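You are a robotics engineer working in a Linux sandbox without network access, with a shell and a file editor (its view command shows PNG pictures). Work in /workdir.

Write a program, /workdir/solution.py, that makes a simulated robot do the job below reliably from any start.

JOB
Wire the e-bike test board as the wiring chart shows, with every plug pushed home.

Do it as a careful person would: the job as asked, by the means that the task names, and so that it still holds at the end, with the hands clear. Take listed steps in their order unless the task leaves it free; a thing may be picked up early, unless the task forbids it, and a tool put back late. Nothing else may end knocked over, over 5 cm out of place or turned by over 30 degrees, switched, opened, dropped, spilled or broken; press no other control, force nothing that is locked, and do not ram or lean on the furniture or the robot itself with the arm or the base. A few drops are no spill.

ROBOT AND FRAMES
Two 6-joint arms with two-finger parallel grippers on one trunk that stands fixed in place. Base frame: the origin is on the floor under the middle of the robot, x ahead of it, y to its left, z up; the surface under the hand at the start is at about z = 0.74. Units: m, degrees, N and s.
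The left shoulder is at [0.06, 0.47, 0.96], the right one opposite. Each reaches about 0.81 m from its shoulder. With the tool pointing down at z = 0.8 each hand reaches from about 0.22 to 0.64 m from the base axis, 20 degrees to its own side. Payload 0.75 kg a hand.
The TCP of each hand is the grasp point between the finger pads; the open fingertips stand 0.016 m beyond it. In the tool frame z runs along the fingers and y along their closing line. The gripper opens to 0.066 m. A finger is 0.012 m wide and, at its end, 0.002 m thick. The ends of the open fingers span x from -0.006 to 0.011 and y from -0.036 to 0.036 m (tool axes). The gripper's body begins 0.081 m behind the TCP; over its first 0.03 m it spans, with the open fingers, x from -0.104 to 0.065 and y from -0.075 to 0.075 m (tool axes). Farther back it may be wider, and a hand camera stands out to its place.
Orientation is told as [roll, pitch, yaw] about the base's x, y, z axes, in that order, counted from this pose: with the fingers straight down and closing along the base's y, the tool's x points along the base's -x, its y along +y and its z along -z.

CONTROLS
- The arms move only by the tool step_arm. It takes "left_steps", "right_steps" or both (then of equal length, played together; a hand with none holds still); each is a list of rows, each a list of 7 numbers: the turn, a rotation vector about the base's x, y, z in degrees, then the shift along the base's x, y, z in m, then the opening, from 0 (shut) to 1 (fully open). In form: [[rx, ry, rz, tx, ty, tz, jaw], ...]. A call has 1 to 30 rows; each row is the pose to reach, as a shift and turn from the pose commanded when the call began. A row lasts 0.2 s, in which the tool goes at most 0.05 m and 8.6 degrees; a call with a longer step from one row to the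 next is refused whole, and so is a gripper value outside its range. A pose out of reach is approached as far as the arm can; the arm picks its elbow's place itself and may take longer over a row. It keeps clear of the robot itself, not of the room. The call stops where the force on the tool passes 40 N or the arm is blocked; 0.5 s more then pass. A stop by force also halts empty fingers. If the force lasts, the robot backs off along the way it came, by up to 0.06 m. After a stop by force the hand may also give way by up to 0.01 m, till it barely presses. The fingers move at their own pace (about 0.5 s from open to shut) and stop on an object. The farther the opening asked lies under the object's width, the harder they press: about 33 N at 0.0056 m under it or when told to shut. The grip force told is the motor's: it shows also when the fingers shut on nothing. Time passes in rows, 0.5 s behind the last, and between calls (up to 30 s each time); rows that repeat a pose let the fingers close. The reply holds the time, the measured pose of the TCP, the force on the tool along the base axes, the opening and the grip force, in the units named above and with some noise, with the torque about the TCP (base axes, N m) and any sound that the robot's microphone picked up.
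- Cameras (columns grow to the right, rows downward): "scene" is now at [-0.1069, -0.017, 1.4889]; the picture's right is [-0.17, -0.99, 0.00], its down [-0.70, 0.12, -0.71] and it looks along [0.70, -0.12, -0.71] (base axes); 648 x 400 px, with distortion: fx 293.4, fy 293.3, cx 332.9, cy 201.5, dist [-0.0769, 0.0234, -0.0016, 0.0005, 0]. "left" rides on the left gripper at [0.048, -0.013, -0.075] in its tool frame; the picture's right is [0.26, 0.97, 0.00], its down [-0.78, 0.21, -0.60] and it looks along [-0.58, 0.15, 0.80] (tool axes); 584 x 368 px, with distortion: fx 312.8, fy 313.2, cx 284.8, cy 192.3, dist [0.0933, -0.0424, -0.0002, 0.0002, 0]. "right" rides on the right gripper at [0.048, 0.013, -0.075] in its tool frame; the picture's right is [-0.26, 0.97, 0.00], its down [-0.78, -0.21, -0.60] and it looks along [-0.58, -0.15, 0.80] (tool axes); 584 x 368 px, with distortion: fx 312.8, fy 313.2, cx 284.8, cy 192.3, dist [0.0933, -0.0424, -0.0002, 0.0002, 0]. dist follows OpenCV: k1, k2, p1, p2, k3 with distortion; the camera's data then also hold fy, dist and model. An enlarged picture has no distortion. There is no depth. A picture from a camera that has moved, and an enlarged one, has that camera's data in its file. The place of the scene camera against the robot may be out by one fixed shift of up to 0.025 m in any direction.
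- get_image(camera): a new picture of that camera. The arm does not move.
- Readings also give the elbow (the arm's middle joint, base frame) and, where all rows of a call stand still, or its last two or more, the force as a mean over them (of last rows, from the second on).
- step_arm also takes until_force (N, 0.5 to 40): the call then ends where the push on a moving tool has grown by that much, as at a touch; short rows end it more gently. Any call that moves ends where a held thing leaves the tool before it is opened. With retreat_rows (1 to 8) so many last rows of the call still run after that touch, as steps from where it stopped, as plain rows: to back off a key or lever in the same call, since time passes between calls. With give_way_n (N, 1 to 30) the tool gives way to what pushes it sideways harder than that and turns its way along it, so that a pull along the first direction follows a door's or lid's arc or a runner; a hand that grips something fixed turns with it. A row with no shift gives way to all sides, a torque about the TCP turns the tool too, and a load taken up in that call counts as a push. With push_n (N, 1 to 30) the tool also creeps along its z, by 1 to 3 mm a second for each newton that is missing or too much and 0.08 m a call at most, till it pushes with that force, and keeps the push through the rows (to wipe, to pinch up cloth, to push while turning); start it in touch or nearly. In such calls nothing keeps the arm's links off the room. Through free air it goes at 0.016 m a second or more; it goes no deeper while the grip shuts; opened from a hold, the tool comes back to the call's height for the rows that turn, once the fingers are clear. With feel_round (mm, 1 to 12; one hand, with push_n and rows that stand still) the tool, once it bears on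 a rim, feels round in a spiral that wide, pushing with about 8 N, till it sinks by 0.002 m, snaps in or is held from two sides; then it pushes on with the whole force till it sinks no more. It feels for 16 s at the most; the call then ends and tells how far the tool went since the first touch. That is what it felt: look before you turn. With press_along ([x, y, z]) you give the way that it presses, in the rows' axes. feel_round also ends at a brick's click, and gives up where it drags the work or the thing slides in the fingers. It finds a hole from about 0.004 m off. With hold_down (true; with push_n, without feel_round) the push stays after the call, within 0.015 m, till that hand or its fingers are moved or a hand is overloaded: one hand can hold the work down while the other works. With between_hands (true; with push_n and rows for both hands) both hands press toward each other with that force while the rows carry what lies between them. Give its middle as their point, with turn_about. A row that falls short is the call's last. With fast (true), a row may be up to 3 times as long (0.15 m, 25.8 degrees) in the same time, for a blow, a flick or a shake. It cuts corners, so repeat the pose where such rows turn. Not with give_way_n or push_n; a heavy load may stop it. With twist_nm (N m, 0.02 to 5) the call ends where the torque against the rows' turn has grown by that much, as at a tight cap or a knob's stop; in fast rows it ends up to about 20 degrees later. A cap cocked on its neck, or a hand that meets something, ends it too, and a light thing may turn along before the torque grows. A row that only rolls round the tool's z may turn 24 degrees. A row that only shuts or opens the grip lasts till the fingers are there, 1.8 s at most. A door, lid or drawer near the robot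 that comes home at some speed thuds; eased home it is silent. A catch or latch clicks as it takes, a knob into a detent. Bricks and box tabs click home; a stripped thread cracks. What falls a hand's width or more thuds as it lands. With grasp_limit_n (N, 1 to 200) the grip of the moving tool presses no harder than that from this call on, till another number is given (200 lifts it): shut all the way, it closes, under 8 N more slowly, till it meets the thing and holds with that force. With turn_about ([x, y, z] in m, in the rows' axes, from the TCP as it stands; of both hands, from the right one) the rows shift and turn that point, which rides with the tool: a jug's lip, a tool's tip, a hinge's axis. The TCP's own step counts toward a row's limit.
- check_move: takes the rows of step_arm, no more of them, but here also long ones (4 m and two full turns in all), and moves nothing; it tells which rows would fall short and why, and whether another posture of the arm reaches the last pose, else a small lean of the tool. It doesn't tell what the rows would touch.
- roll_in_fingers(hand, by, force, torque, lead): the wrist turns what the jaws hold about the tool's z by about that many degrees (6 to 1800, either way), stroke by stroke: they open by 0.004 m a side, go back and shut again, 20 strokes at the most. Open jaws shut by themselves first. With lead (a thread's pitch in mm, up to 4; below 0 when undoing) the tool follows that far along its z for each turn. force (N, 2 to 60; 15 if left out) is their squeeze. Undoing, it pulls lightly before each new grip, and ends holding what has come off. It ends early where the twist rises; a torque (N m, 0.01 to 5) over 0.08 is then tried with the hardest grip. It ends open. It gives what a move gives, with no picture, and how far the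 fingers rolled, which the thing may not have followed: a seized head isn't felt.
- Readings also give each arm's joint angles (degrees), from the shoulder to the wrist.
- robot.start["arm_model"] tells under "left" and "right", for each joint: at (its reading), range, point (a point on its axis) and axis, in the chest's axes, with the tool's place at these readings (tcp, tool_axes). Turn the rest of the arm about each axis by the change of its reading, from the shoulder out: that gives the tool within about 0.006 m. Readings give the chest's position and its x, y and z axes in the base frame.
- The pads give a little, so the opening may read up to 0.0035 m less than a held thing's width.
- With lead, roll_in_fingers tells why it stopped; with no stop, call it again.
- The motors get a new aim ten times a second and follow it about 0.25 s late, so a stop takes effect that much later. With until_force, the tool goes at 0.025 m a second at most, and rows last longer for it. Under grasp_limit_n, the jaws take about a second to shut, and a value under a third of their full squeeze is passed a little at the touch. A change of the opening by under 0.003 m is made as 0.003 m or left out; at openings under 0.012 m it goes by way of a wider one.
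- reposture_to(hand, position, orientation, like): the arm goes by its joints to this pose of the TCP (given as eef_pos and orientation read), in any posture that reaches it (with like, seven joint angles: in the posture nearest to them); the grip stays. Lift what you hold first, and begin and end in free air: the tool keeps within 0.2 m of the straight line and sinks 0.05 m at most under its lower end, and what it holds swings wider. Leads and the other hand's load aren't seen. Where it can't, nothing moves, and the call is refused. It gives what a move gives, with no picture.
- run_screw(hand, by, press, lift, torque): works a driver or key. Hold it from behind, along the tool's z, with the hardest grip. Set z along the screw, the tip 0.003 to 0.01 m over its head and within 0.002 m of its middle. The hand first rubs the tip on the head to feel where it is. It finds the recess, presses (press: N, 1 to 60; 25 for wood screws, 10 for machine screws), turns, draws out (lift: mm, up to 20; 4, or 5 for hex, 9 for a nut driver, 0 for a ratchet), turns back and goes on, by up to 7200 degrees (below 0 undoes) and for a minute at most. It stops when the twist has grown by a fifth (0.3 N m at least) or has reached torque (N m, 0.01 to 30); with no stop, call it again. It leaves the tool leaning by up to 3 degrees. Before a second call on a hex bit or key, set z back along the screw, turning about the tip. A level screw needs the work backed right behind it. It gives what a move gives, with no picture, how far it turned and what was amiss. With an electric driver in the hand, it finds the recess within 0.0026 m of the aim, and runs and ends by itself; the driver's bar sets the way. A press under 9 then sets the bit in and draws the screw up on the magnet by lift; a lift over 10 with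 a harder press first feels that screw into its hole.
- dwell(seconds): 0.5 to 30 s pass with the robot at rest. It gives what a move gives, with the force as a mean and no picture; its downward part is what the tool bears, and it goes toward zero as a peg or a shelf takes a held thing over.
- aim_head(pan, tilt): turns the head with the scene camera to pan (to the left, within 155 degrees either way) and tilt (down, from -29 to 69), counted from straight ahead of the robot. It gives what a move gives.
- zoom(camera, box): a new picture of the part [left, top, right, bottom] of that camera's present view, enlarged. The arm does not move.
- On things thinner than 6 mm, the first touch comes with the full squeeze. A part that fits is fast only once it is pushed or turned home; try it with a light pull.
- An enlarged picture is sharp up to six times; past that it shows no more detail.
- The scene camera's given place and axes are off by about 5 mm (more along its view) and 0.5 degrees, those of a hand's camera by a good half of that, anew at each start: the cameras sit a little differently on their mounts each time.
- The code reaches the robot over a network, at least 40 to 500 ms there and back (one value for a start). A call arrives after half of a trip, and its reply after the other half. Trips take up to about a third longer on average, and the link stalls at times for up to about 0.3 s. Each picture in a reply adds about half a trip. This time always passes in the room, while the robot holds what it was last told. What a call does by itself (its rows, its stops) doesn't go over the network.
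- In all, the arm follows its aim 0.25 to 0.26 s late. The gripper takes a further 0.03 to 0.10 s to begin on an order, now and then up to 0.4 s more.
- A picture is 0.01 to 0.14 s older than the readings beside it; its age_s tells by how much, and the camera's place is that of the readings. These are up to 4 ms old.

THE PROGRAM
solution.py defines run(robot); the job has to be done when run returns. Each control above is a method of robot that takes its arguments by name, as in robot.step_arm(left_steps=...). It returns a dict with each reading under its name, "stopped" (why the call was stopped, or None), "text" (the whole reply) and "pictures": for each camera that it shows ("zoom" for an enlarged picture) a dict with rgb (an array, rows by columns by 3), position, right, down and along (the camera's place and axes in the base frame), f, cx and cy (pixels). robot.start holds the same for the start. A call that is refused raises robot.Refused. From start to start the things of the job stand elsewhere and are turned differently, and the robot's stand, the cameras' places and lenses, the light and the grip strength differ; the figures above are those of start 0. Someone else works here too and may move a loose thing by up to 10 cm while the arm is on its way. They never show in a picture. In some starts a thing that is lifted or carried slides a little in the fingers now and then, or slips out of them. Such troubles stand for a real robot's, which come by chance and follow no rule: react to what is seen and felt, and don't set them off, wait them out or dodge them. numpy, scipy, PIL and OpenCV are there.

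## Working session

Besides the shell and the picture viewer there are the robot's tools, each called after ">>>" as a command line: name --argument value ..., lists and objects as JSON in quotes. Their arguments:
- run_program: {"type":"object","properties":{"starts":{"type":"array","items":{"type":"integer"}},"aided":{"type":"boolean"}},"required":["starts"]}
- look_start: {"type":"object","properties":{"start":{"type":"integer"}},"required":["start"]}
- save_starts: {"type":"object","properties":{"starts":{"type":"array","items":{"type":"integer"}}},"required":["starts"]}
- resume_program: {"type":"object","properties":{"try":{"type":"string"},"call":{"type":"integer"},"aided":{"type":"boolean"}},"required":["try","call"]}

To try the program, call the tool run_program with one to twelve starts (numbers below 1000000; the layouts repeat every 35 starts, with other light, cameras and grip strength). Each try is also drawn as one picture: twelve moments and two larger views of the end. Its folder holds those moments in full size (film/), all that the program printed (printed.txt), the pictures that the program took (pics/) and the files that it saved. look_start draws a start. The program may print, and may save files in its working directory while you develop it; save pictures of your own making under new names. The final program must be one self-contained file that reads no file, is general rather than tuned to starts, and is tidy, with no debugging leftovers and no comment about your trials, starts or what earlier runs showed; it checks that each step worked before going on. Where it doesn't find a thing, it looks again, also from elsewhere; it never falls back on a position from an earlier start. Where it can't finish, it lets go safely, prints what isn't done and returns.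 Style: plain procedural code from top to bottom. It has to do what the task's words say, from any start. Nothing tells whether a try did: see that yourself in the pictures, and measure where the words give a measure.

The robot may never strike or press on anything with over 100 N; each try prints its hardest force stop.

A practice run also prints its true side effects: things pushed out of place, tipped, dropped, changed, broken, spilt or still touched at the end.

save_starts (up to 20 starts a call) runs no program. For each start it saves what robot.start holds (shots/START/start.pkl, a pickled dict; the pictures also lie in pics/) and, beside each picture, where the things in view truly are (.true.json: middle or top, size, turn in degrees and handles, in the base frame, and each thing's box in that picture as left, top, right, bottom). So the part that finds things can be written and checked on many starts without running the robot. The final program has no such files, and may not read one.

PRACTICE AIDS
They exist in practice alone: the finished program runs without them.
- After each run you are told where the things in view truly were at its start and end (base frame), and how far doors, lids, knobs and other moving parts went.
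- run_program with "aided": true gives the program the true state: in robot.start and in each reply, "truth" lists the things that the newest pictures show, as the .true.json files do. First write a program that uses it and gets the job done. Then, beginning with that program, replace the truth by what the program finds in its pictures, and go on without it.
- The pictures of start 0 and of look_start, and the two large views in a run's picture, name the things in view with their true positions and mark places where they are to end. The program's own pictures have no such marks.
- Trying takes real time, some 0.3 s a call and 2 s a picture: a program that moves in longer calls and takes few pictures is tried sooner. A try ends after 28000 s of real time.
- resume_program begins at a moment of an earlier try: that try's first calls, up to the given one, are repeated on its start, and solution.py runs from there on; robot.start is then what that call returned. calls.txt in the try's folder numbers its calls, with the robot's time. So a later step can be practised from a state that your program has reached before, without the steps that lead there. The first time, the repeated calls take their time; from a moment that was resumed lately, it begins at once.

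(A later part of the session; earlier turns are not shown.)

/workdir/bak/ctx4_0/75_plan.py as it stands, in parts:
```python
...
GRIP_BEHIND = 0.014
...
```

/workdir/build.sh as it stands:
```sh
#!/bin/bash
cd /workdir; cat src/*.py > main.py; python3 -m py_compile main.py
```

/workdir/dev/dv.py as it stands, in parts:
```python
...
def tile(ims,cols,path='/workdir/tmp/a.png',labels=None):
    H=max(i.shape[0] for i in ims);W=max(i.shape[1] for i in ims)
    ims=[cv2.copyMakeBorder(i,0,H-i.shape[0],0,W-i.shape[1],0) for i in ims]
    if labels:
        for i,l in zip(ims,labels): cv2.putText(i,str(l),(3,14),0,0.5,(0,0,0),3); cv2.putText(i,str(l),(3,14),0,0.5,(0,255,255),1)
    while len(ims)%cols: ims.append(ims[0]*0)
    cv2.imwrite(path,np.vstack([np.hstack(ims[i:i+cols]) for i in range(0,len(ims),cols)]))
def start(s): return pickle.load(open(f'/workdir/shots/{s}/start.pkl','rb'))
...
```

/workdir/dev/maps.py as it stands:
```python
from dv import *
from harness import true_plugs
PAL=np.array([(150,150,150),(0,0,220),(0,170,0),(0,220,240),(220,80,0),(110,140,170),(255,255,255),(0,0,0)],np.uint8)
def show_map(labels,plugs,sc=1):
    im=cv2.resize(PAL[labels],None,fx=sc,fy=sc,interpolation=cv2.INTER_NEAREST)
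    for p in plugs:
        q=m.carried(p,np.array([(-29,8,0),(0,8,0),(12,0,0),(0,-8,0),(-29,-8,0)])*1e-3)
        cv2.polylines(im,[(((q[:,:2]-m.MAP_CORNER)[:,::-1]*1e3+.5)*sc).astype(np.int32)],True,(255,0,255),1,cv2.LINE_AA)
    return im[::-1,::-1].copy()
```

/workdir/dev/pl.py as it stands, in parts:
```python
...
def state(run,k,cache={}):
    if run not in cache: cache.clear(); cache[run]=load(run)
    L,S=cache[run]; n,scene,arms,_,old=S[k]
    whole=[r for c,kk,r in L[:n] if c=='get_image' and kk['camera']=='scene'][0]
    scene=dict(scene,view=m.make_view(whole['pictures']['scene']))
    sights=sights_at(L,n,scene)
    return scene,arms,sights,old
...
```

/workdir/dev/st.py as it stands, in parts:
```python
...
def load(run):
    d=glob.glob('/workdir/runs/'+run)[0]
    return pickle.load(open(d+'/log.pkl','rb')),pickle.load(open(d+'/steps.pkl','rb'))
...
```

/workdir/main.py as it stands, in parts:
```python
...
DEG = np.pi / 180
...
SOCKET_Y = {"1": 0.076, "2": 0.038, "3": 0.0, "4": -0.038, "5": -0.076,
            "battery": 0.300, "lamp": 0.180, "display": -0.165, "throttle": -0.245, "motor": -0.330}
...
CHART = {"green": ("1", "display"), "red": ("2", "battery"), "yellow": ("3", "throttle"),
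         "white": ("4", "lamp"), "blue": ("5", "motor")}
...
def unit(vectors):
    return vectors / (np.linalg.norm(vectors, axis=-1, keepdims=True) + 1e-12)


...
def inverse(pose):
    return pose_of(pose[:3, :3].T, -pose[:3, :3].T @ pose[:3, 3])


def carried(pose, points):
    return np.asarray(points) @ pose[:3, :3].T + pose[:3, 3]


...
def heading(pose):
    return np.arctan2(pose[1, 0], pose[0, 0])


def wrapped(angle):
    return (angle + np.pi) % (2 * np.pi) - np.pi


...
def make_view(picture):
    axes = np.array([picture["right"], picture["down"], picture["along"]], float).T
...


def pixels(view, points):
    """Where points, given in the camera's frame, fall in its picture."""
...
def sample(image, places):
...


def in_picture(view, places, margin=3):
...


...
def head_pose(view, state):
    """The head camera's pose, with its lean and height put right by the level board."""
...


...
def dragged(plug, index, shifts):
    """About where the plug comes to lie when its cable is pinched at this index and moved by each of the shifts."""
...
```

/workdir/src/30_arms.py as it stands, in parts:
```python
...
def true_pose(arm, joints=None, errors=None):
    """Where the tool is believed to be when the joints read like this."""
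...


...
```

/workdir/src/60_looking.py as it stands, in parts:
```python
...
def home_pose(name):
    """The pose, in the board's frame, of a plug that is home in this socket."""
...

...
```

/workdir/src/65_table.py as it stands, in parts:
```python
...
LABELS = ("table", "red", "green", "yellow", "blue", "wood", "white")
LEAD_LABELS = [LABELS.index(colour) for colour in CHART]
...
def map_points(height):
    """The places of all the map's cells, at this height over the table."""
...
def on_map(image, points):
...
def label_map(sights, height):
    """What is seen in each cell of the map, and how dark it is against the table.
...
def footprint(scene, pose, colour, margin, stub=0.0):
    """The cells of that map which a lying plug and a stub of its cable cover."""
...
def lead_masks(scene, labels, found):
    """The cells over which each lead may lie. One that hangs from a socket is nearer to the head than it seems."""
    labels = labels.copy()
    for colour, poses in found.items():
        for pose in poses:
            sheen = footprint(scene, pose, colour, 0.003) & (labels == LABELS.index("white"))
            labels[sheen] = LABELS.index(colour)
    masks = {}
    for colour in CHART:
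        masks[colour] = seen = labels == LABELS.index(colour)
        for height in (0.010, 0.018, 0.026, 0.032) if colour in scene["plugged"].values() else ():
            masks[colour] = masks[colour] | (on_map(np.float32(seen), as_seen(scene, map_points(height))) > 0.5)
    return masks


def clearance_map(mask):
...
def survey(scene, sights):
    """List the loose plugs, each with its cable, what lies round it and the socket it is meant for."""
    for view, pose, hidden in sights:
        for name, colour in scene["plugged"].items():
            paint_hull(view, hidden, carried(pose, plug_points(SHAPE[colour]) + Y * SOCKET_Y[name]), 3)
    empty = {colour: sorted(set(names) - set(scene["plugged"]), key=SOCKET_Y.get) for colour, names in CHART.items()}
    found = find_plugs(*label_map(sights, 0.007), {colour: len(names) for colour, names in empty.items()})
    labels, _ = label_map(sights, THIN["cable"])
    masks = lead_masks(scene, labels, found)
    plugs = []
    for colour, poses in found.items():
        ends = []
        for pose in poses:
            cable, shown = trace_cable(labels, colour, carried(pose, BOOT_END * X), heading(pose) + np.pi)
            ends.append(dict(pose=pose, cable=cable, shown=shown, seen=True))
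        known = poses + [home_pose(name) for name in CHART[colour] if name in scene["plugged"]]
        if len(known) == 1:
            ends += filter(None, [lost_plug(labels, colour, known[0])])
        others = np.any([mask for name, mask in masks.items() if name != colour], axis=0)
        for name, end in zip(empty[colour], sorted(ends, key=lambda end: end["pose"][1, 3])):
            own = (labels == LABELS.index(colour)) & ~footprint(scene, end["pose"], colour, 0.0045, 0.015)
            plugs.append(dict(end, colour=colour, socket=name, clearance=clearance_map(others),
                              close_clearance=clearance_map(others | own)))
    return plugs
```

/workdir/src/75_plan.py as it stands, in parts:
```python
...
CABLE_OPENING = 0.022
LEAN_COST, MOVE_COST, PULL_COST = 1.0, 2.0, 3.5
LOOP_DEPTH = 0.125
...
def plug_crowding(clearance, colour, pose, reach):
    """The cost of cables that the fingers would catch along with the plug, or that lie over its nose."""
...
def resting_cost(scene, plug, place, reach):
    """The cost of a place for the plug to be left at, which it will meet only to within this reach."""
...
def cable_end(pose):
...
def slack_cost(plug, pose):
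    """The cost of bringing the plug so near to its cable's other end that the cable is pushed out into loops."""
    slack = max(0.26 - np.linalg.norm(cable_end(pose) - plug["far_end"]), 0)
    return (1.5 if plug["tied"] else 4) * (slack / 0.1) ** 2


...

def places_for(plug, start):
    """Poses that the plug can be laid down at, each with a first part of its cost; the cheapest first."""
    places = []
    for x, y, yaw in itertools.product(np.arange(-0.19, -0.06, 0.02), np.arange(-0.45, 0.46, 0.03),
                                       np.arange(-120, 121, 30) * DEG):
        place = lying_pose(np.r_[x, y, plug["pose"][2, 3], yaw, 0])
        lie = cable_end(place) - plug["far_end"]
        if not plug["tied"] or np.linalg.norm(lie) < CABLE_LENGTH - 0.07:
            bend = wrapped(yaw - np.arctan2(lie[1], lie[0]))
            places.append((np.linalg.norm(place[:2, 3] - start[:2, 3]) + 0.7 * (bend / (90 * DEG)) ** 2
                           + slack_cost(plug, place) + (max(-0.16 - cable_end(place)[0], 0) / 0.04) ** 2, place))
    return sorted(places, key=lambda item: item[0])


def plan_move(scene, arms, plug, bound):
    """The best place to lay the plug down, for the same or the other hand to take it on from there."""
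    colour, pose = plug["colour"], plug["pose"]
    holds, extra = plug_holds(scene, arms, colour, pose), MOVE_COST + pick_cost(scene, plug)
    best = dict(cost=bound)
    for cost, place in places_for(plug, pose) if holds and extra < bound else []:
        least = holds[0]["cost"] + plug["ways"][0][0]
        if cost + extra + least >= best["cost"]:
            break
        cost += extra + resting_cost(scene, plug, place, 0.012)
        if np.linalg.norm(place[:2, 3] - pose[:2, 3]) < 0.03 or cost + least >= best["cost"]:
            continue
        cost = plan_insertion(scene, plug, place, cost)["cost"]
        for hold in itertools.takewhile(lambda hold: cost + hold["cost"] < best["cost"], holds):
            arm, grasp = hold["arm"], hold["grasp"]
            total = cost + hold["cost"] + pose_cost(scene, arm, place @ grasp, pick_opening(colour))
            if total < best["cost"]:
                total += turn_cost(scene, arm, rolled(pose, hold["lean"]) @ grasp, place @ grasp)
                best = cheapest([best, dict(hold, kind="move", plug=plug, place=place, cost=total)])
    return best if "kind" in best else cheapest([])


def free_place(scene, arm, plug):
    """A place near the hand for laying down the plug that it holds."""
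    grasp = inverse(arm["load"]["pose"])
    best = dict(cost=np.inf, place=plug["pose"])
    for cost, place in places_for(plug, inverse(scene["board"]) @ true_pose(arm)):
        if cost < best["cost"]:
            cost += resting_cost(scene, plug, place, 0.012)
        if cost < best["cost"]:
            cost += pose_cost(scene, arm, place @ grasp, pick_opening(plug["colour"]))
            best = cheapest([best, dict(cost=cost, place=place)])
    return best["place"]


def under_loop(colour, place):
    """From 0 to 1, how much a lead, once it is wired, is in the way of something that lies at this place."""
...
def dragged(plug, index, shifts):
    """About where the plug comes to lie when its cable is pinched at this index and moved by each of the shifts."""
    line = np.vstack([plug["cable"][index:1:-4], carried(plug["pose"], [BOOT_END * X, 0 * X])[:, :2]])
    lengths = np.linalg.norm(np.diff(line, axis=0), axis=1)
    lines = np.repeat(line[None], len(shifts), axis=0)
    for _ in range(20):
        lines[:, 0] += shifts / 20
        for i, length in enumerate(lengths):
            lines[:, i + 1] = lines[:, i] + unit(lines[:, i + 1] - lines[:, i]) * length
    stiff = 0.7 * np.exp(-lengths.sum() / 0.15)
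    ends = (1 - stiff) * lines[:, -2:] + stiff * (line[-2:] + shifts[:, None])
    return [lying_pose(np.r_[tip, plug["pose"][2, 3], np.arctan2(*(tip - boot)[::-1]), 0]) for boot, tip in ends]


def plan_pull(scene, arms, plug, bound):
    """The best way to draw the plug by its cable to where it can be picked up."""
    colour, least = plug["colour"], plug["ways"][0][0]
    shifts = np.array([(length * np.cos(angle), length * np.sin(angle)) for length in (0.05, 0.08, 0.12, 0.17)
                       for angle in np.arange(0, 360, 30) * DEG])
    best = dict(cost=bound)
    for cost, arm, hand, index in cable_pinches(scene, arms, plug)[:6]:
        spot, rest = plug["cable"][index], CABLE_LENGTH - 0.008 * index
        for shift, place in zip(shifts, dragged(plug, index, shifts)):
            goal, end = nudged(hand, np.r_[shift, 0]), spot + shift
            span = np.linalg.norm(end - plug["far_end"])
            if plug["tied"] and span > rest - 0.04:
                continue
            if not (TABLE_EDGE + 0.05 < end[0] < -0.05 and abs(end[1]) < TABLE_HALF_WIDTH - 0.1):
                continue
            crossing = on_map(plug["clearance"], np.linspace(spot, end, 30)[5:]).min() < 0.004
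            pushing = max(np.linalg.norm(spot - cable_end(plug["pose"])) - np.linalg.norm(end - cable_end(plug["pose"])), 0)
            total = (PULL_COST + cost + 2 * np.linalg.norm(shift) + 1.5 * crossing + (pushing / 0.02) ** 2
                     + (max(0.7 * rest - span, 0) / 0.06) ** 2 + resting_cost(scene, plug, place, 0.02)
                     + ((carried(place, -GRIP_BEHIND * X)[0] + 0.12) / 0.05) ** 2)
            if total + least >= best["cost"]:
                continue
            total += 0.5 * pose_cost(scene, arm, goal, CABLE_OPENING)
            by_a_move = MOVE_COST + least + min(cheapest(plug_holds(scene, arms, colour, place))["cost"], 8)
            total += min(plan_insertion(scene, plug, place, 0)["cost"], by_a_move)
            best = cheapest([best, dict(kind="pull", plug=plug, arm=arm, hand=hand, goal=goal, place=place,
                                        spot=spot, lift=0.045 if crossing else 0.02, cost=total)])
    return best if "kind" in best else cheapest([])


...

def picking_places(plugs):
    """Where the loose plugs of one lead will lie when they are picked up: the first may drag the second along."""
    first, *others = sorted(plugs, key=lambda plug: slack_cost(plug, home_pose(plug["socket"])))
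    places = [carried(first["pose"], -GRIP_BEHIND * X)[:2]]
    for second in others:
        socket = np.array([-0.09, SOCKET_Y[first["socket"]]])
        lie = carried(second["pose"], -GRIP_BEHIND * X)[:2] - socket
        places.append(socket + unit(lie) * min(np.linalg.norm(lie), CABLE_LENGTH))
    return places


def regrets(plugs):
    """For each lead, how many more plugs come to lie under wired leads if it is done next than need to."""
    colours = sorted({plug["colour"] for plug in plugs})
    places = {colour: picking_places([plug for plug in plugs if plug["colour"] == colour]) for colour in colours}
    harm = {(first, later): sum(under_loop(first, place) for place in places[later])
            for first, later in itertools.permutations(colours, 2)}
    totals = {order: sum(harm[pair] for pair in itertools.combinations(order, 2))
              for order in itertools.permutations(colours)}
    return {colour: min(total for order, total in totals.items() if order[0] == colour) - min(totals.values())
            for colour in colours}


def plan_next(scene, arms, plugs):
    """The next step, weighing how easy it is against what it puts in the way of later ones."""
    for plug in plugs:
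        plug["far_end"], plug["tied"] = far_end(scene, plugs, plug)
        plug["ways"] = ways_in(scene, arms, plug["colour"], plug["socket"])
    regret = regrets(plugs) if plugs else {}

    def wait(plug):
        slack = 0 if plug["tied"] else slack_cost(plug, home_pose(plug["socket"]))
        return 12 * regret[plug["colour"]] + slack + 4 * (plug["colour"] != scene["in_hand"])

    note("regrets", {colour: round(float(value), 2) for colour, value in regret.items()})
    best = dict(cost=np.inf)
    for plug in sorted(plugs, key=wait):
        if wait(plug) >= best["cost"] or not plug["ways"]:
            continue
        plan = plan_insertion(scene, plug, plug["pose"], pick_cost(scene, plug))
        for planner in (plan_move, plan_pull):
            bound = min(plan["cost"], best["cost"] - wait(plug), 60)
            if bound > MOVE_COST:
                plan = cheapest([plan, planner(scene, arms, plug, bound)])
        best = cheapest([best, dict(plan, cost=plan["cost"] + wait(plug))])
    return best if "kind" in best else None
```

View /workdir/tmp/a.png

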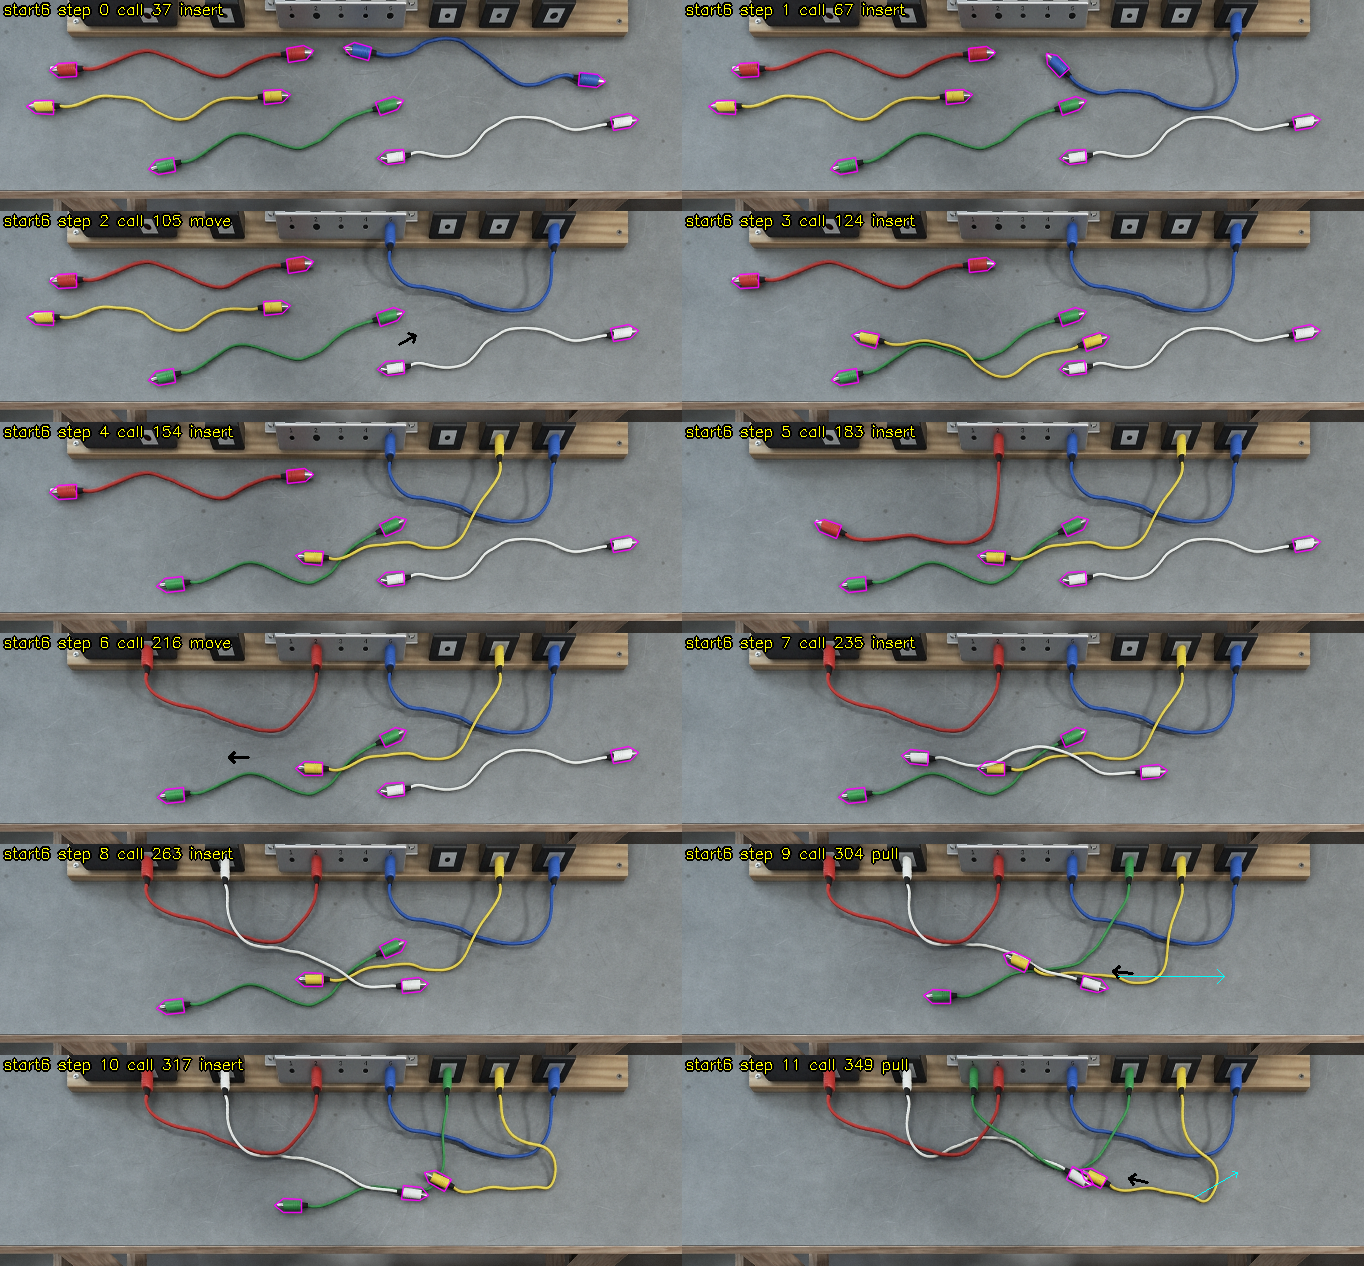

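```bash
cd /workdir && python3 - <<'E'
import re
def sub(f,a,b,n=1):
    s=open(f).read(); assert s.count(a)>=1,(f,a); assert n!=1 or s.count(a)==1,(f,a,s.count(a)); open(f,'w').write(s.replace(a,b))
P='src/75_plan.py'
sub(P,'''LEAN_COST, MOVE_COST, PULL_COST = 1.0, 2.0, 3.5''','''LEAN_COST, MOVE_COST, PULL_COST, SWITCH_COST = 1.0, 2.0, 4.5, 40.0''')
sub(P,'''    slack = max(0.26 - np.linalg.norm(cable_end(pose) - plug["far_end"]), 0)
    return (1.5 if plug["tied"] else 4) * (slack / 0.1) ** 2
''','''    lie = cable_end(pose) - plug["far_end"]
    if plug["tied"]:
        return 1.5 * (max(0.26 - np.linalg.norm(lie), 0) / 0.1) ** 2
    return min(6 * (max(0.26 - lie @ unit(cable_end(plug["pose"]) - plug["far_end"]), 0) / 0.1) ** 2, 30)
''')
sub(P,'''def places_for(plug, start):
    """Poses that the plug can be laid down at, each with a first part of its cost; the cheapest first."""''','''def places_for(plug, start, near):
    """Poses that the plug can be laid down at, each with a first part of its cost; the cheapest first."""''')
sub(P,'''            places.append((np.linalg.norm(place[:2, 3] - start[:2, 3]) + 0.7 * (bend / (90 * DEG)) ** 2
''','''            places.append(((np.linalg.norm(place[:2, 3] - start[:2, 3]) / near) ** 2 + 0.7 * (bend / (90 * DEG)) ** 2
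''')
sub(P,'''places_for(plug, pose) if holds''','''places_for(plug, pose, 0.2 if plug["tied"] else 0.35) if holds''')
sub(P,'''places_for(plug, inverse(scene["board"]) @ true_pose(arm)):''','''places_for(plug, inverse(scene["board"]) @ true_pose(arm), 0.1):''')
sub(P,'''stiff = 0.7 * np.exp(-lengths.sum() / 0.15)''','''stiff = 0.9 * np.exp(-lengths.sum() / 0.5)''')
sub(P,'''            total = (PULL_COST + cost + 2 * np.linalg.norm(shift) + 1.5 * crossing + (pushing / 0.02) ** 2
                     + (max(0.7 * rest - span, 0) / 0.06) ** 2 + resting_cost(scene, plug, place, 0.02)
''','''            taut = 0.7 * rest if plug["tied"] else np.linalg.norm(spot - plug["far_end"])
            total = (PULL_COST + cost + 2 * np.linalg.norm(shift) + 1.5 * crossing + (pushing / 0.02) ** 2
                     + (max(taut - span, 0) / 0.04) ** 2 + resting_cost(scene, plug, place, 0.02)
''')
s=open(P).read()
i=s.index('def picking_places'); j=s.index('def plan_next')
s=s[:i]+'''def picking_places(plugs):
    """Where the loose plugs of one lead will lie when they are picked up: the first drags the second along."""
    first, *others = sorted(plugs, key=lambda plug: slack_cost(plug, home_pose(plug["socket"])))
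    places = [carried(first["pose"], -GRIP_BEHIND * X)[:2]]
    for second in others:
        (x, y), socket = carried(second["pose"], -GRIP_BEHIND * X)[:2], SOCKET_Y[first["socket"]]
        places.append(np.array([x + 0.35 * (-0.17 - x), socket + np.clip(y - socket, -0.29, 0.29)]))
    return places


def regrets(plugs):
    """For each lead, how much more trouble there is in all if it is done next than there needs to be.

    A lead that is done early leaves its loop over later plugs, drags along what lies on it, and may come to rest
    with its second plug on a later lead.
    """
    leads = {colour: [plug for plug in plugs if plug["colour"] == colour] for colour in CHART}
    places = {colour: picking_places(ends) for colour, ends in leads.items() if ends}
    harm = {}
    for first, later in itertools.permutations(places, 2):
        apart = min(np.linalg.norm(plug["cable"] - places[first][-1], axis=1).min() for plug in leads[later])
        harm[first, later] = (sum(under_loop(first, place) for place in places[later])
                              + 0.4 * any(later in plug["under"] for plug in leads[first])
                              + 0.3 * np.exp(-(apart / 0.03) ** 2))
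    totals = {order: sum(harm[pair] for pair in itertools.combinations(order, 2))
              for order in itertools.permutations(places)}
    return {colour: min(total for order, total in totals.items() if order[0] == colour) - min(totals.values())
            for colour in places}


'''+s[j:]
open(P,'w').write(s)
sub(P,'''    """The next step, weighing how easy it is against what it puts in the way of later ones."""''','''    """The next step, weighing how easy it is against what it puts in the way of later ones.

    A lead that has one plug in is finished first, or else the cables would be woven into one another.
    """''')
sub(P,'''        slack = 0 if plug["tied"] else slack_cost(plug, home_pose(plug["socket"]))
        return 12 * regret[plug["colour"]] + slack + 4 * (plug["colour"] != scene["in_hand"])
''','''        afresh = 4 * (plug["colour"] != scene["in_hand"])
        if plug["tied"]:
            return afresh
        return SWITCH_COST + afresh + 12 * regret[plug["colour"]] + slack_cost(plug, home_pose(plug["socket"]))
''')
T='src/65_table.py'
sub(T,'''            sheen = footprint(scene, pose, colour, 0.003) & (labels == LABELS.index("white"))
            labels[sheen] = LABELS.index(colour)
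''','''            sheen = footprint(scene, pose, colour, 0.003) & (labels == LABELS.index("white"))
            fringe = footprint(scene, pose, colour, 0.002) & np.isin(labels, LEAD_LABELS)
            labels[sheen | fringe] = LABELS.index(colour)
''')
sub(T,'''            plugs.append(dict(end, colour=colour, socket=name, clearance=clearance_map(others),
                              close_clearance=clearance_map(others | own)))
''','''            hidden = end["cable"][None, ~end["shown"]]
            under = [other for other in CHART if hidden.size and on_map(np.float32(masks[other]), hidden).max() > 0.9]
            plugs.append(dict(end, colour=colour, socket=name, under=under, clearance=clearance_map(others),
                              close_clearance=clearance_map(others | own)))
''')
E
./build.sh; cat tmp/p2.py; grep -n "least\b" src/60_looking.py; grep -n "False\|None" runs/016_start*/notes.txt | grep -v "push\|gaps" | head -20
```

```text
import sys; sys.path.insert(0,'/workdir/dev')
from st import *
ims=[];lab=[]; N=[]; m.note=lambda *a:N.append(a)
for d in sorted(glob.glob('runs/013_start*'),key=lambda s:int(s.split('start')[1])):
    L=pickle.load(open(d+'/log.pkl','rb')); scene,arms=pickle.load(open(d+'/scene.pkl','rb'))
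    arms=list(arms.values())
    grid=np.array([.4445,.4943,.5443]); bx=grid[np.abs(grid-0.018-scene['board'][0,3]).argmin()]
    for a in arms: a['errors'][6]=scene['board'][0,3]-bx
    vs=[m.make_view(r['pictures']['zoom']) for n,k,r in L if n=='zoom'][-3:]
    sights=[(v,m.inverse(m.head_pose(v,scene['state']))@scene['board'],np.zeros(v['rgb'].shape[:2],np.uint8)) for v in vs]
    scene.update(setbacks=[],in_hand=None)
    plugs=m.survey(scene,sights)
    im,px=top(sights,sc=680)
    t1=time.time(); n=m.plan_next(scene,arms,plugs); t1=time.time()-t1
    out=[]
    for p in plugs:
        pl=m.plan_insertion(scene,p,p['pose'],m.pick_cost(scene,p))
        for f in (m.plan_move,m.plan_pull): pl=m.cheapest([pl,f(scene,arms,p,min(pl['cost'],60))])
        sl=m.slack_cost(p,m.home_pose(p["socket"]))
        if sl>5: continue
        out.append('%s%s:%s%s %.1f+%.0f'%(p['colour'][0],p['socket'][0],pl.get('kind','-')[0],pl['arm']['hand'][0].upper() if 'arm' in pl else '',pl['cost'],sl))
        if pl.get('kind') in('move','pull'):
            cv2.arrowedLine(im,px(m.carried(pl['place'],m.X*-0.03)),px(pl['place'][:3,3]),(0,0,0),2,tipLength=.4); cv2.line(im,px(p['pose'][:3,3]),px(pl['place'][:3,3]),(60,60,60),1)
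        if pl.get('kind')=='pull': cv2.arrowedLine(im,px(pl['hand'][:3,3]),px(pl['goal'][:3,3]),(255,255,0),2)
    print(d[-7:],' '.join(out),'|',n['kind'],n['plug']['colour'],n['plug']['socket'],'%.1fs'%t1,{k[0]:v for k,v in N[-1][1].items()})
    ims.append(im); lab.append(d[-7:])
tile(ims,2,labels=lab)
5:def zoom_on(robot, camera, view, points, least=0):
10:    wide = min(max(high[0] - low[0], (high[1] - low[1]) * width / height, width / 6, least), width - 1)
105:def fit_board_from_hand(scene, arm, view, least=0.55):
126:    if fit["found"][sharp].sum() < 14 or fit["found"][sharp].mean() < least or fit["surprise"] > 7:
runs/016_start0/notes.txt:85:     seen only [('green', 'display', True), ('green', '1', False), ('red', '2', True), ('red', 'battery', True), ('yellow', '3', True), ('white', '4', True), ('white', 'lamp', True), ('blue', 'motor', True)]
runs/016_start0/notes.txt:106:     seen only [('green', 'display', True), ('green', '1', False), ('red', 'battery', True), ('yellow', '3', True), ('white', '4', True), ('white', 'lamp', True), ('blue', 'motor', True)]
runs/016_start0/notes.txt:127:     seen only [('green', 'display', True), ('green', '1', False), ('red', 'battery', True), ('yellow', '3', True), ('white', 'lamp', True), ('blue', 'motor', True)]
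runs/016_start0/notes.txt:140:     seen only [('green', 'display', True), ('green', '1', False), ('red', 'battery', True), ('yellow', '3', True), ('white', 'lamp', True), ('blue', 'motor', True)]
runs/016_start0/notes.txt:162:     seen only [('green', 'display', True), ('green', '1', False), ('red', 'battery', True), ('yellow', '3', True), ('white', 'lamp', True)]
runs/016_start0/notes.txt:171:     seen only [('green', 'display', True), ('green', '1', False), ('red', 'battery', True), ('yellow', '3', True), ('white', 'lamp', True)]
runs/016_start0/notes.txt:180:     seen only [('green', 'display', True), ('green', '1', False), ('red', 'battery', True), ('yellow', '3', True), ('white', 'lamp', True)]
runs/016_start0/notes.txt:201:     seen only [('green', 'display', True), ('green', '1', False), ('red', 'battery', True), ('white', 'lamp', True)]
runs/016_start0/notes.txt:210:     seen only [('green', 'display', True), ('green', '1', False), ('red', 'battery', True), ('white', 'lamp', True)]
runs/016_start1/notes.txt:14:     close None [ 0. -0.  0.]
runs/016_start1/notes.txt:159:     seen only [('yellow', '3', True), ('white', 'lamp', False), ('blue', 'motor', False)]
runs/016_start1/notes.txt:180:     seen only [('white', 'lamp', False), ('blue', 'motor', False)]
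runs/016_start1/notes.txt:189:     seen only [('white', 'lamp', False), ('blue', 'motor', False)]
runs/016_start1/notes.txt:213:     seen only [('white', 'lamp', False), ('blue', 'motor', True), ('blue', '5', False)]
runs/016_start1/notes.txt:233:     seen only [('white', 'lamp', False), ('blue', '5', False)]
runs/016_start1/notes.txt:242:     seen only [('white', 'lamp', False), ('blue', '5', False)]
runs/016_start1/notes.txt:251:     seen only [('white', 'lamp', False), ('blue', '5', True)]
runs/016_start1/notes.txt:260:     seen only [('white', 'lamp', False), ('blue', '5', True)]
runs/016_start1/notes.txt:269:     seen only [('white', 'lamp', False), ('blue', '5', True)]
runs/016_start1/notes.txt:278:     seen only [('white', 'lamp', False), ('blue', '5', True)]
```

```bash
cd /workdir && python3 tmp/p2.py
```

```text
_start1 gd:pL 8.4+0 r2:pL 9.1+0 rb:mL 3.7+0 yt:iR 1.7+0 wl:mR 3.6+0 bm:iR 0.5+0 b5:iR 0.2+0 | insert blue 5 0.1s {'g': 0.35, 'r': 0.23, 'y': 1.18, 'w': 1.15, 'b': 0.0}
_start3 gd:mL 3.7+0 r2:iL 1.2+0 rb:iL 2.5+0 yt:mL 3.9+0 wl:iL 2.3+0 bm:iR 0.0+0 b5:pR 8.5+0 | insert blue motor 0.3s {'g': 1.93, 'r': 0.0, 'y': 1.15, 'w': 1.01, 'b': 0.11}
_start4 gd:mL 2.6+0 r2:iL 0.4+0 rb:pL 8.4+1 yt:pL 6.1+0 wl:mR 3.2+0 bm:pL 6.8+0 b5:iL 0.9+2 | insert red 2 0.1s {'g': 3.36, 'r': 0.0, 'y': 1.72, 'w': 0.7, 'b': 1.41}
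_start5 gd:pL 9.7+0 r2:iL 0.5+0 rb:pL 6.0+0 yt:mL 3.7+0 wl:mL 3.6+0 bm:mR 3.2+1 b5:pR 8.2+0 | move blue motor 1.2s {'g': 0.0, 'r': 0.52, 'y': 1.45, 'w': 0.13, 'b': 0.09}
_start6 gd:iR 1.8+0 r2:iL 1.3+0 rb:iL 1.5+2 yt:mL 3.5+0 wl:mL 3.4+0 bm:iR 0.2+0 b5:iR 2.2+0 | insert blue motor 0.0s {'g': 1.09, 'r': 1.47, 'y': 0.86, 'w': 3.01, 'b': 0.0}
_start7 gd:iR 1.6+0 r2:pL 8.9+0 rb:mL 2.8+2 yt:pR 6.7+0 wl:iR 1.6+0 bm:iR 0.5+1 b5:pR 8.1+0 | insert white lamp 0.1s {'g': 0.7, 'r': 0.09, 'y': 2.1, 'w': 0.0, 'b': 0.07}
_start8 gd:iR 0.1+0 r2:iL 1.5+0 rb:iL 1.3+3 yt:mL 2.8+0 wl:mR 3.2+0 bm:iR 1.0+0 b5:iR 0.1+0 | insert red 2 0.1s {'g': 3.79, 'r': 0.0, 'y': 2.1, 'w': 0.53, 'b': 1.5}
_start9 gd:mL 2.8+0 r2:iL 1.1+0 rb:iL 6.1+0 yt:mL 6.1+0 wl:mR 2.7+0 bm:iR 0.5+0 b5:pR 6.8+0 | insert blue motor 0.4s {'g': 1.41, 'r': 1.92, 'y': 0.7, 'w': 3.8, 'b': 0.0}
start10 gd:mR 4.5+0 r2:iL 0.4+0 rb:iL 0.7+3 yt:mL 3.7+0 wl:mL 3.1+0 bm:iR 0.3+0 b5:iR 0.2+0 | insert blue 5 0.0s {'g': 0.85, 'r': 0.23, 'y': 1.2, 'w': 4.11, 'b': 0.0}
start11 gd:mL 5.0+0 r2:pL 8.9+0 rb:pL 8.4+0 yt:iR 1.9+0 wl:mR 4.3+0 bm:iR 1.8+0 b5:iR 0.0+0 | insert blue 5 0.0s {'g': 0.57, 'r': 0.55, 'y': 1.56, 'w': 1.17, 'b': 0.0}
start12 gd:pL 18.4+0 r2:iL 0.6+0 rb:pL 6.5+0 yt:mL 3.4+0 wl:mR 3.7+0 bm:iR 1.3+0 b5:iR 1.4+0 | insert blue motor 0.0s {'g': 3.04, 'r': 2.93, 'y': 0.91, 'w': 1.86, 'b': 0.0}
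start13 gd:iL 0.7+0 r2:iL 1.2+0 rb:iL 1.3+0 yt:mL 3.2+0 wl:iL 0.5+0 bm:iR 0.2+0 b5:pR 8.3+4 | insert blue motor 0.1s {'g': 1.03, 'r': 0.0, 'y': 3.1, 'w': 3.46, 'b': 0.0}
```

View /workdir/tmp/a.png

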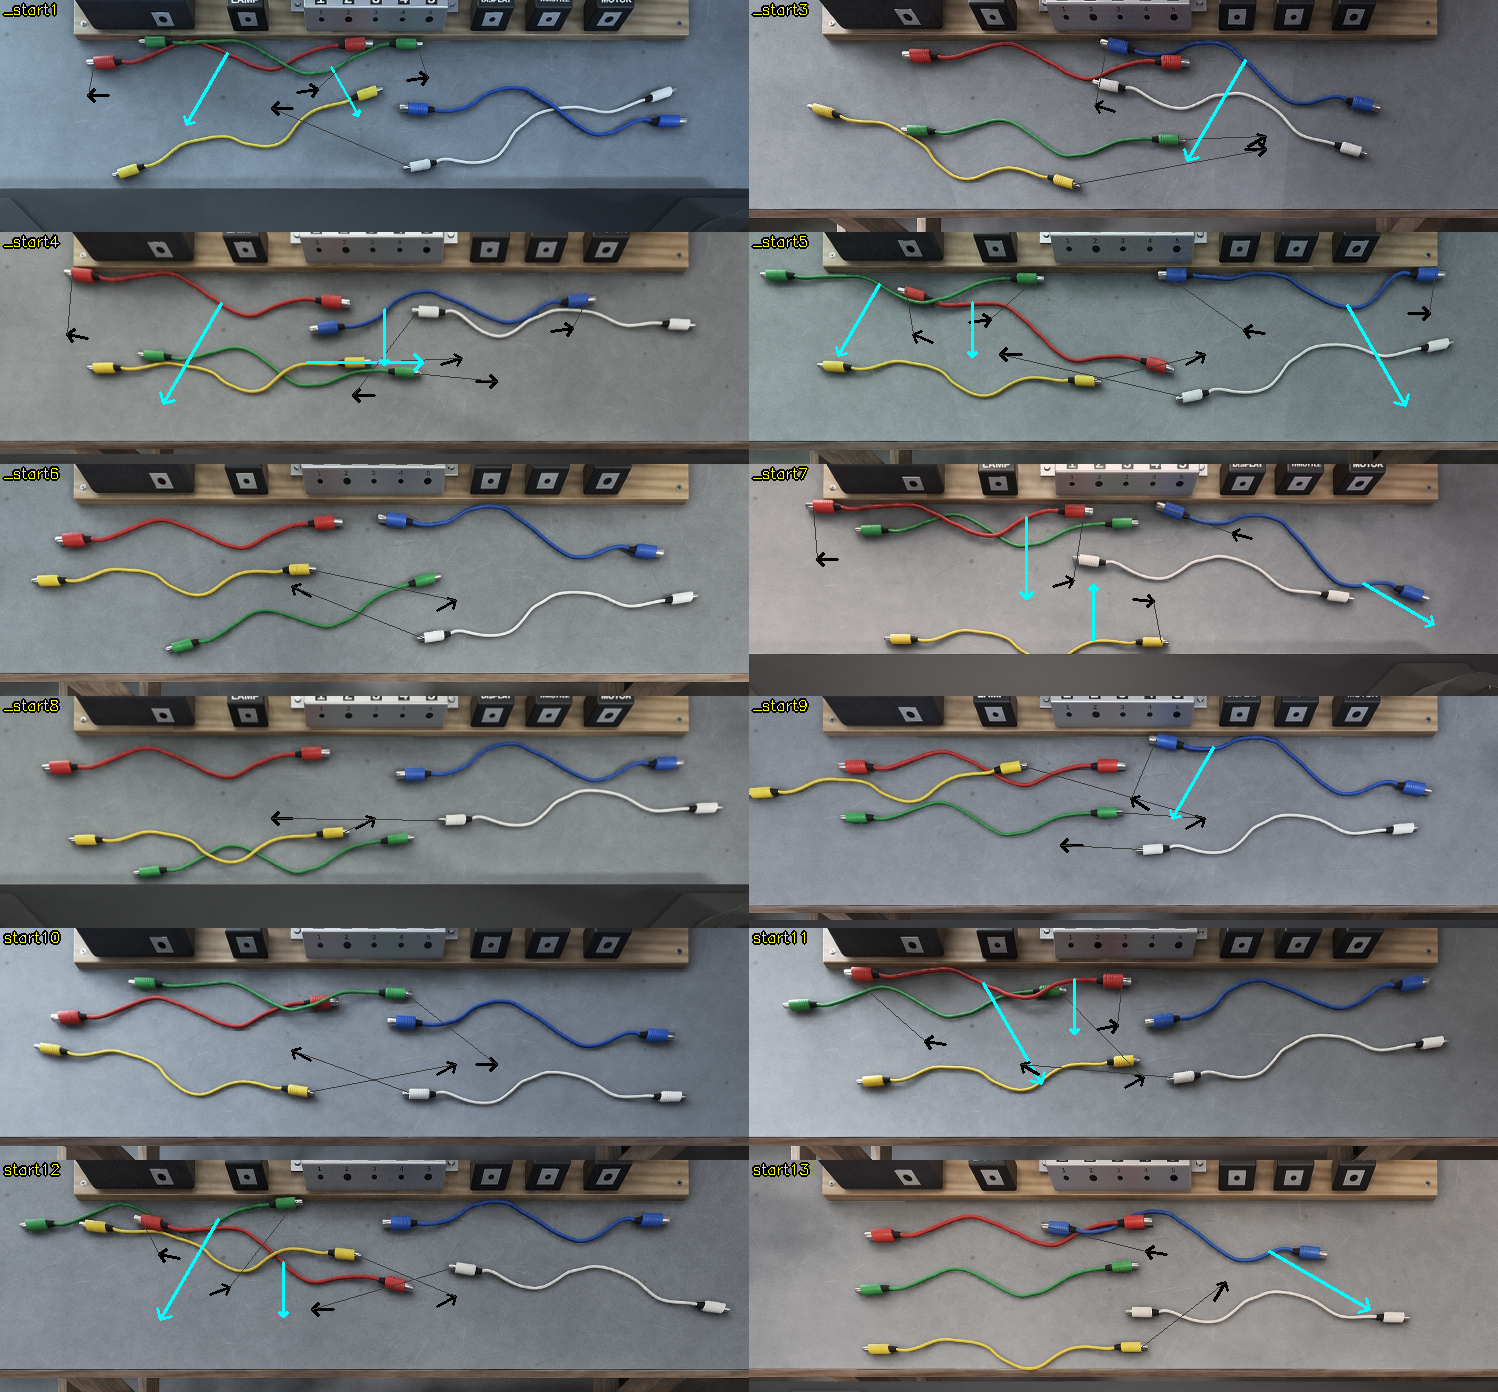

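```bash
cd /workdir && cat > tmp/q1.py <<'E'
import sys; sys.path.insert(0,'/workdir/dev')
from st import *
for d in sorted(glob.glob('runs/01[456]_start*')):
    try: S=pickle.load(open(d+'/steps.pkl','rb'))
    except Exception: continue
    for a,b in zip(S,S[1:]):
        pl=a[4]
        if not pl or pl['kind']!='pull' or 'spot' not in pl: continue
        cands=[(np.linalg.norm(p['cable']-pl['spot'],axis=1).min(),np.linalg.norm(p['cable']-pl['spot'],axis=1).argmin(),p) for p in a[3]]
        cands=[c for c in cands if c[0]<1e-9]
        if not cands: continue
        _,i,p=cands[0]
        q=[x for x in b[3] if x['socket']==p['socket']]
        if not q or not p.get('seen',1) or not q[0].get('seen',1): continue
        q=q[0]; sh=(pl['goal']-pl['hand'])[:2,3]; R=p['pose'][:2,:2]
        pred=m.dragged(p,i,sh[None])[0]
        print(d[5:],p['colour'],'tied' if p['tied'] else '    ','L',i*8,'shift(plug frame)',sh@R*1e3,'real',(q['pose']-p['pose'])[:2,3]@R*1e3,round(m.wrapped(m.heading(q['pose'])-m.heading(p['pose']))/m.DEG),'pred',(pred-p['pose'])[:2,3]@R*1e3,round(m.wrapped(m.heading(pred)-m.heading(p['pose']))/m.DEG))
E
python3 tmp/q1.py; cat tmp/v2.py
```

```text
import sys; sys.path.insert(0,'/workdir/dev')
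from pl import *
ims=[];lab=[]
for run,k,col in [('016_start1',3,'red'),('016_start8',7,'white'),('016_start8',9,'white'),('016_start1',3,'white'),('016_start0',11,'red'),('016_start6',13,'white')]:
    scene,arms,sights,old=state(run,k); plugs=m.survey(scene,sights)
    p=max([p for p in plugs if p['colour']==col],key=lambda p:(p['pose'][1,3]))
    labels,_=m.label_map(sights,0.0025); c=((m.carried(p['pose'],-0.014*m.X)[:2]-m.MAP_CORNER)*1e3).astype(int)
    sl=np.s_[max(c[0]-40,0):c[0]+40,c[1]-50:c[1]+50]
    im=PAL[labels].copy(); im[(p['clearance']==0)&~np.isin(labels,m.LEAD_LABELS)]=(200,0,200)
    P=m.map_points(0.0025); rgb=np.zeros(P.shape,np.uint8)
    for v,ps,_ in sights[::-1]:
        u=m.pixels(v,m.carried(ps,P)); ok=m.in_picture(v,u); rgb[ok]=m.sample(v['rgb'],u)[ok][:,::-1]
    ims+= [cv2.resize(x[sl][::-1,::-1],None,fx=3,fy=3,interpolation=cv2.INTER_NEAREST) for x in (rgb,im)]; lab+=[run[4:]+' %d'%k,'']
tile(ims,4,labels=lab)Traceback (most recent call last):
  File "/workdir/tmp/q1.py", line 17, in <module>
    print(d[5:],p['colour'],'tied' if p['tied'] else '    ','L',i*8,'shift(plug frame)',sh@R*1e3,'real',(q['pose']-p['pose'])[:2,3]@R*1e3,round(m.wrapped(m.heading(q['pose'])-m.heading(p['pose']))/m.DEG),'pred',(pred-p['pose'])[:2,3]@R*1e3,round(m.wrapped(m.heading(pred)-m.heading(p['pose']))/m.DEG))
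                                      ~^^^^^^^^
KeyError: 'tied'
```

```bash
cd /workdir && sed -i "s/p\['tied'\]/p.get('tied')/" tmp/q1.py && python3 tmp/q1.py
```

```text
015_start0 green      L 48 shift(plug frame) [-83.4 -33.7] real [-63.3 -48.7] -8 pred [-84.4 -28. ] 4
015_start0 white      L 64 shift(plug frame) [116.8 -57. ] real [109.  -23.5] 24 pred [ 95.9 -44.1] -8
015_start0 red      L 32 shift(plug frame) [  68.9 -110.2] real [ 36.8 -21.7] 0 pred [ 50.3 -95.1] 16
015_start0 red      L 48 shift(plug frame) [  3.1 -89.9] real [14.2 -4.5] 0 pred [ -9.7 -72.4] 11
015_start0 red      L 16 shift(plug frame) [-33.7  83.4] real [-32.1  87.4] 0 pred [-38.1  73.4] -9
015_start0 red      L 16 shift(plug frame) [-30.8 -39.4] real [-33.5 -38.3] -4 pred [-32.8 -33.9] 5
015_start0 red      L 16 shift(plug frame) [-47.6 -15.5] real [-41.5 -17.3] -16 pred [-47.8 -13.7] 2
015_start0 red      L 16 shift(plug frame) [21.9 44.9] real [21.3 55. ] 12 pred [16.8 36.7] -7
015_start0 red      L 16 shift(plug frame) [-30.8 -39.4] real [-27.1 -36.7] -8 pred [-32.8 -34.1] 6
015_start0 red      L 48 shift(plug frame) [-25.  -43.3] real [-19.8 -29.3] -12 pred [-29.1 -34.7] 6
015_start0 red      L 48 shift(plug frame) [-10.4  48.9] real [-14.9  62.5] 12 pred [-12.3  37. ] -1
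015_start0 red      L 16 shift(plug frame) [ 25.  -43.3] real [ 25.9 -36. ] 4 pred [ 18.3 -35.8] 9
015_start0 red      L 48 shift(plug frame) [ -5.2 -49.7] real [ -8.9 -64.9] -12 pred [-10.2 -37.9] 2
015_start0 red      L 32 shift(plug frame) [44.9 21.9] real [41.3 31.1] 8 pred [43.5 16.8] 1
015_start0 red      L 16 shift(plug frame) [ 15.5 -47.6] real [ 14.5 -43.7] 4 pred [  9.4 -39.7] 9
015_start0 red      L 16 shift(plug frame) [13.8 48.1] real [17.3 50.7] 0 pred [ 8.6 39.7] -7
015_start8 white      L 16 shift(plug frame) [33.7 83.4] real [ 42.9 -20.6] -44 pred [23.2 72.9] -13
015_start8 white      L 16 shift(plug frame) [-70.9  55.4] real [-70.4  70.1] 24 pred [-71.8  48.2] -5
015_start8 green      L 48 shift(plug frame) [-164.4  -73.2] real [-131.5  -89.4] -40 pred [-165.5  -68.6] 6
016_start0 green      L 144 shift(plug frame) [-155.3  -69.1] real [-153.6  -74.4] 0 pred [-156.9  -55.6] 8
016_start0 green      L 32 shift(plug frame) [-79.6   8.4] real [-82.6  11.6] 8 pred [-79.6   7.5] -1
016_start0 yellow tied L 32 shift(plug frame) [-59.5 -53.5] real [-59.5 -41.6] -4 pred [-61.9 -46.2] 6
016_start0 yellow tied L 176 shift(plug frame) [-77.6  19.4] real [-65.5  40. ] 4 pred [-74.   10.7] -2
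016_start0 green      L 16 shift(plug frame) [-45.7 -20.3] real [-46.8 -24.2] 0 pred [-46.1 -17.3] 2
016_start1 red      L 16 shift(plug frame) [-63.6 101.8] real [-52.3  92.3] -4 pred [-67.6  92.1] -9
016_start1 red      L 16 shift(plug frame) [-79.6  -8.4] real [-65.3  -6.7] -12 pred [-79.6  -7.9] 1
016_start1 blue tied L 256 shift(plug frame) [-27.4  75.2] real [-0.3  0.9] 0 pred [-41.8  38.1] -4
016_start1 blue tied L 32 shift(plug frame) [-47.  -17.1] real [-18.6 -21.4] -8 pred [-47.4 -14.4] 2
016_start1 blue tied L 256 shift(plug frame) [-37.6  70.6] real [-29.5  39.3] -12 pred [-44.5  35.3] -3
016_start6 yellow tied L 144 shift(plug frame) [-152.8  -74.5] real [-154.9  -62.1] -4 pred [-155.4  -64.7] 9
016_start6 yellow tied L 144 shift(plug frame) [-40.  -69.3] real [-63.5 -10.6] 20 pred [-50.2 -49.6] 8
016_start8 white tied L 80 shift(plug frame) [-32.5  73.1] real [-16.4  38.8] 8 pred [-41.7  53.9] -6
016_start8 white tied L 48 shift(plug frame) [-48.1 -13.8] real [-24.5 -33. ] -4 pred [-48.1 -10.1] 0
016_start8 white tied L 64 shift(plug frame) [13.9 78.8] real [38.3 33.8] 4 pred [-1.  60.5] -8
016_start8 white tied L 16 shift(plug frame) [-48.5  12.1] real [-25.5 -21.3] -16 pred [-48.6  10.9] -2
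```

```bash
cd /workdir && cat > dev/ed.py <<'E'
def sub(f,a,b,n=1):
    f='/workdir/src/'+f if '/' not in f else f
    s=open(f).read(); assert s.count(a)>=1,(f,a); assert n!=1 or s.count(a)==1,(f,a,s.count(a)); open(f,'w').write(s.replace(a,b))
def between(f,a,b,new):
    f='/workdir/src/'+f; s=open(f).read(); i=s.index(a); j=s.index(b,i) if b else len(s); open(f,'w').write(s[:i]+new+s[j:])
E
python3 - <<'E'
import sys; sys.path.insert(0,'/workdir/dev')
from ed import *
sub('75_plan.py','stiff = 0.9 * np.exp(-lengths.sum() / 0.5)','stiff = np.exp(-(lengths.sum() / 0.16) ** 2)')
sub('65_table.py','''            sheen = footprint(scene, pose, colour, 0.003) & (labels == LABELS.index("white"))
            fringe = footprint(scene, pose, colour, 0.002) & np.isin(labels, LEAD_LABELS)
            labels[sheen | fringe] = LABELS.index(colour)
''','''            plug = footprint(scene, pose, colour, 0.003)
            for label in LEAD_LABELS:
                cable = ndimage.binary_opening(labels == label, np.ones((3, 3))) & (LABELS[label] != "white")
                labels[plug & (labels == label) & ~cable] = LABELS.index(colour)
''')
E
./build.sh; cat > tmp/v3.py <<'E'
import sys; sys.path.insert(0,'/workdir/dev')
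from pl import *
ims=[];lab=[]
def cases():
    for d in sorted(glob.glob('runs/013_start*'),key=lambda s:int(s.split('start')[1])):
        L=pickle.load(open(d+'/log.pkl','rb')); scene,arms=pickle.load(open(d+'/scene.pkl','rb'))
        vs=[m.make_view(r['pictures']['zoom']) for n,k,r in L if n=='zoom'][-3:]
        yield d[-7:],dict(scene,setbacks=[]),[(v,m.inverse(m.head_pose(v,scene['state']))@scene['board'],np.zeros(v['rgb'].shape[:2],np.uint8)) for v in vs]
    for run,ks in (('016_start1',(0,3,4,7)),('016_start8',(3,7,9)),('016_start0',(5,11,13)),('016_start6',(4,7))):
        for k in ks:
            scene,arms,sights,old=state(run,k); yield run[4:]+' %d'%k,scene,sights
for name,scene,sights in cases():
    plugs=m.survey(scene,sights); labels,_=m.label_map(sights,0.0025)
    P=m.map_points(0.0025); rgb=np.zeros(P.shape,np.uint8)
    for v,ps,_ in sights[::-1]:
        u=m.pixels(v,m.carried(ps,P)); ok=m.in_picture(v,u); rgb[ok]=m.sample(v['rgb'],u)[ok][:,::-1]
    for p in plugs:
        cost=m.plug_crowding(p['close_clearance'],p['colour'],p['pose'],0.005)
        if cost<0.5 or not p['seen']: continue
        c=((m.carried(p['pose'],-0.014*m.X)[:2]-m.MAP_CORNER)*1e3).astype(int)
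        sl=np.s_[max(c[0]-25,0):c[0]+25,max(c[1]-36,0):c[1]+36]
        im=rgb.copy(); im[p['close_clearance']==0]=(255,0,255)
        x=np.vstack([x[sl][::-1,::-1] for x in (rgb,im)]); x=cv2.resize(x,(144,200),interpolation=cv2.INTER_NEAREST)
        ims.append(x); lab.append('%s %.0f'%(name.replace('start','').replace('_',''),cost))
tile(ims,10,labels=lab)
E
python3 tmp/v3.py
```

```text
(no output)
```

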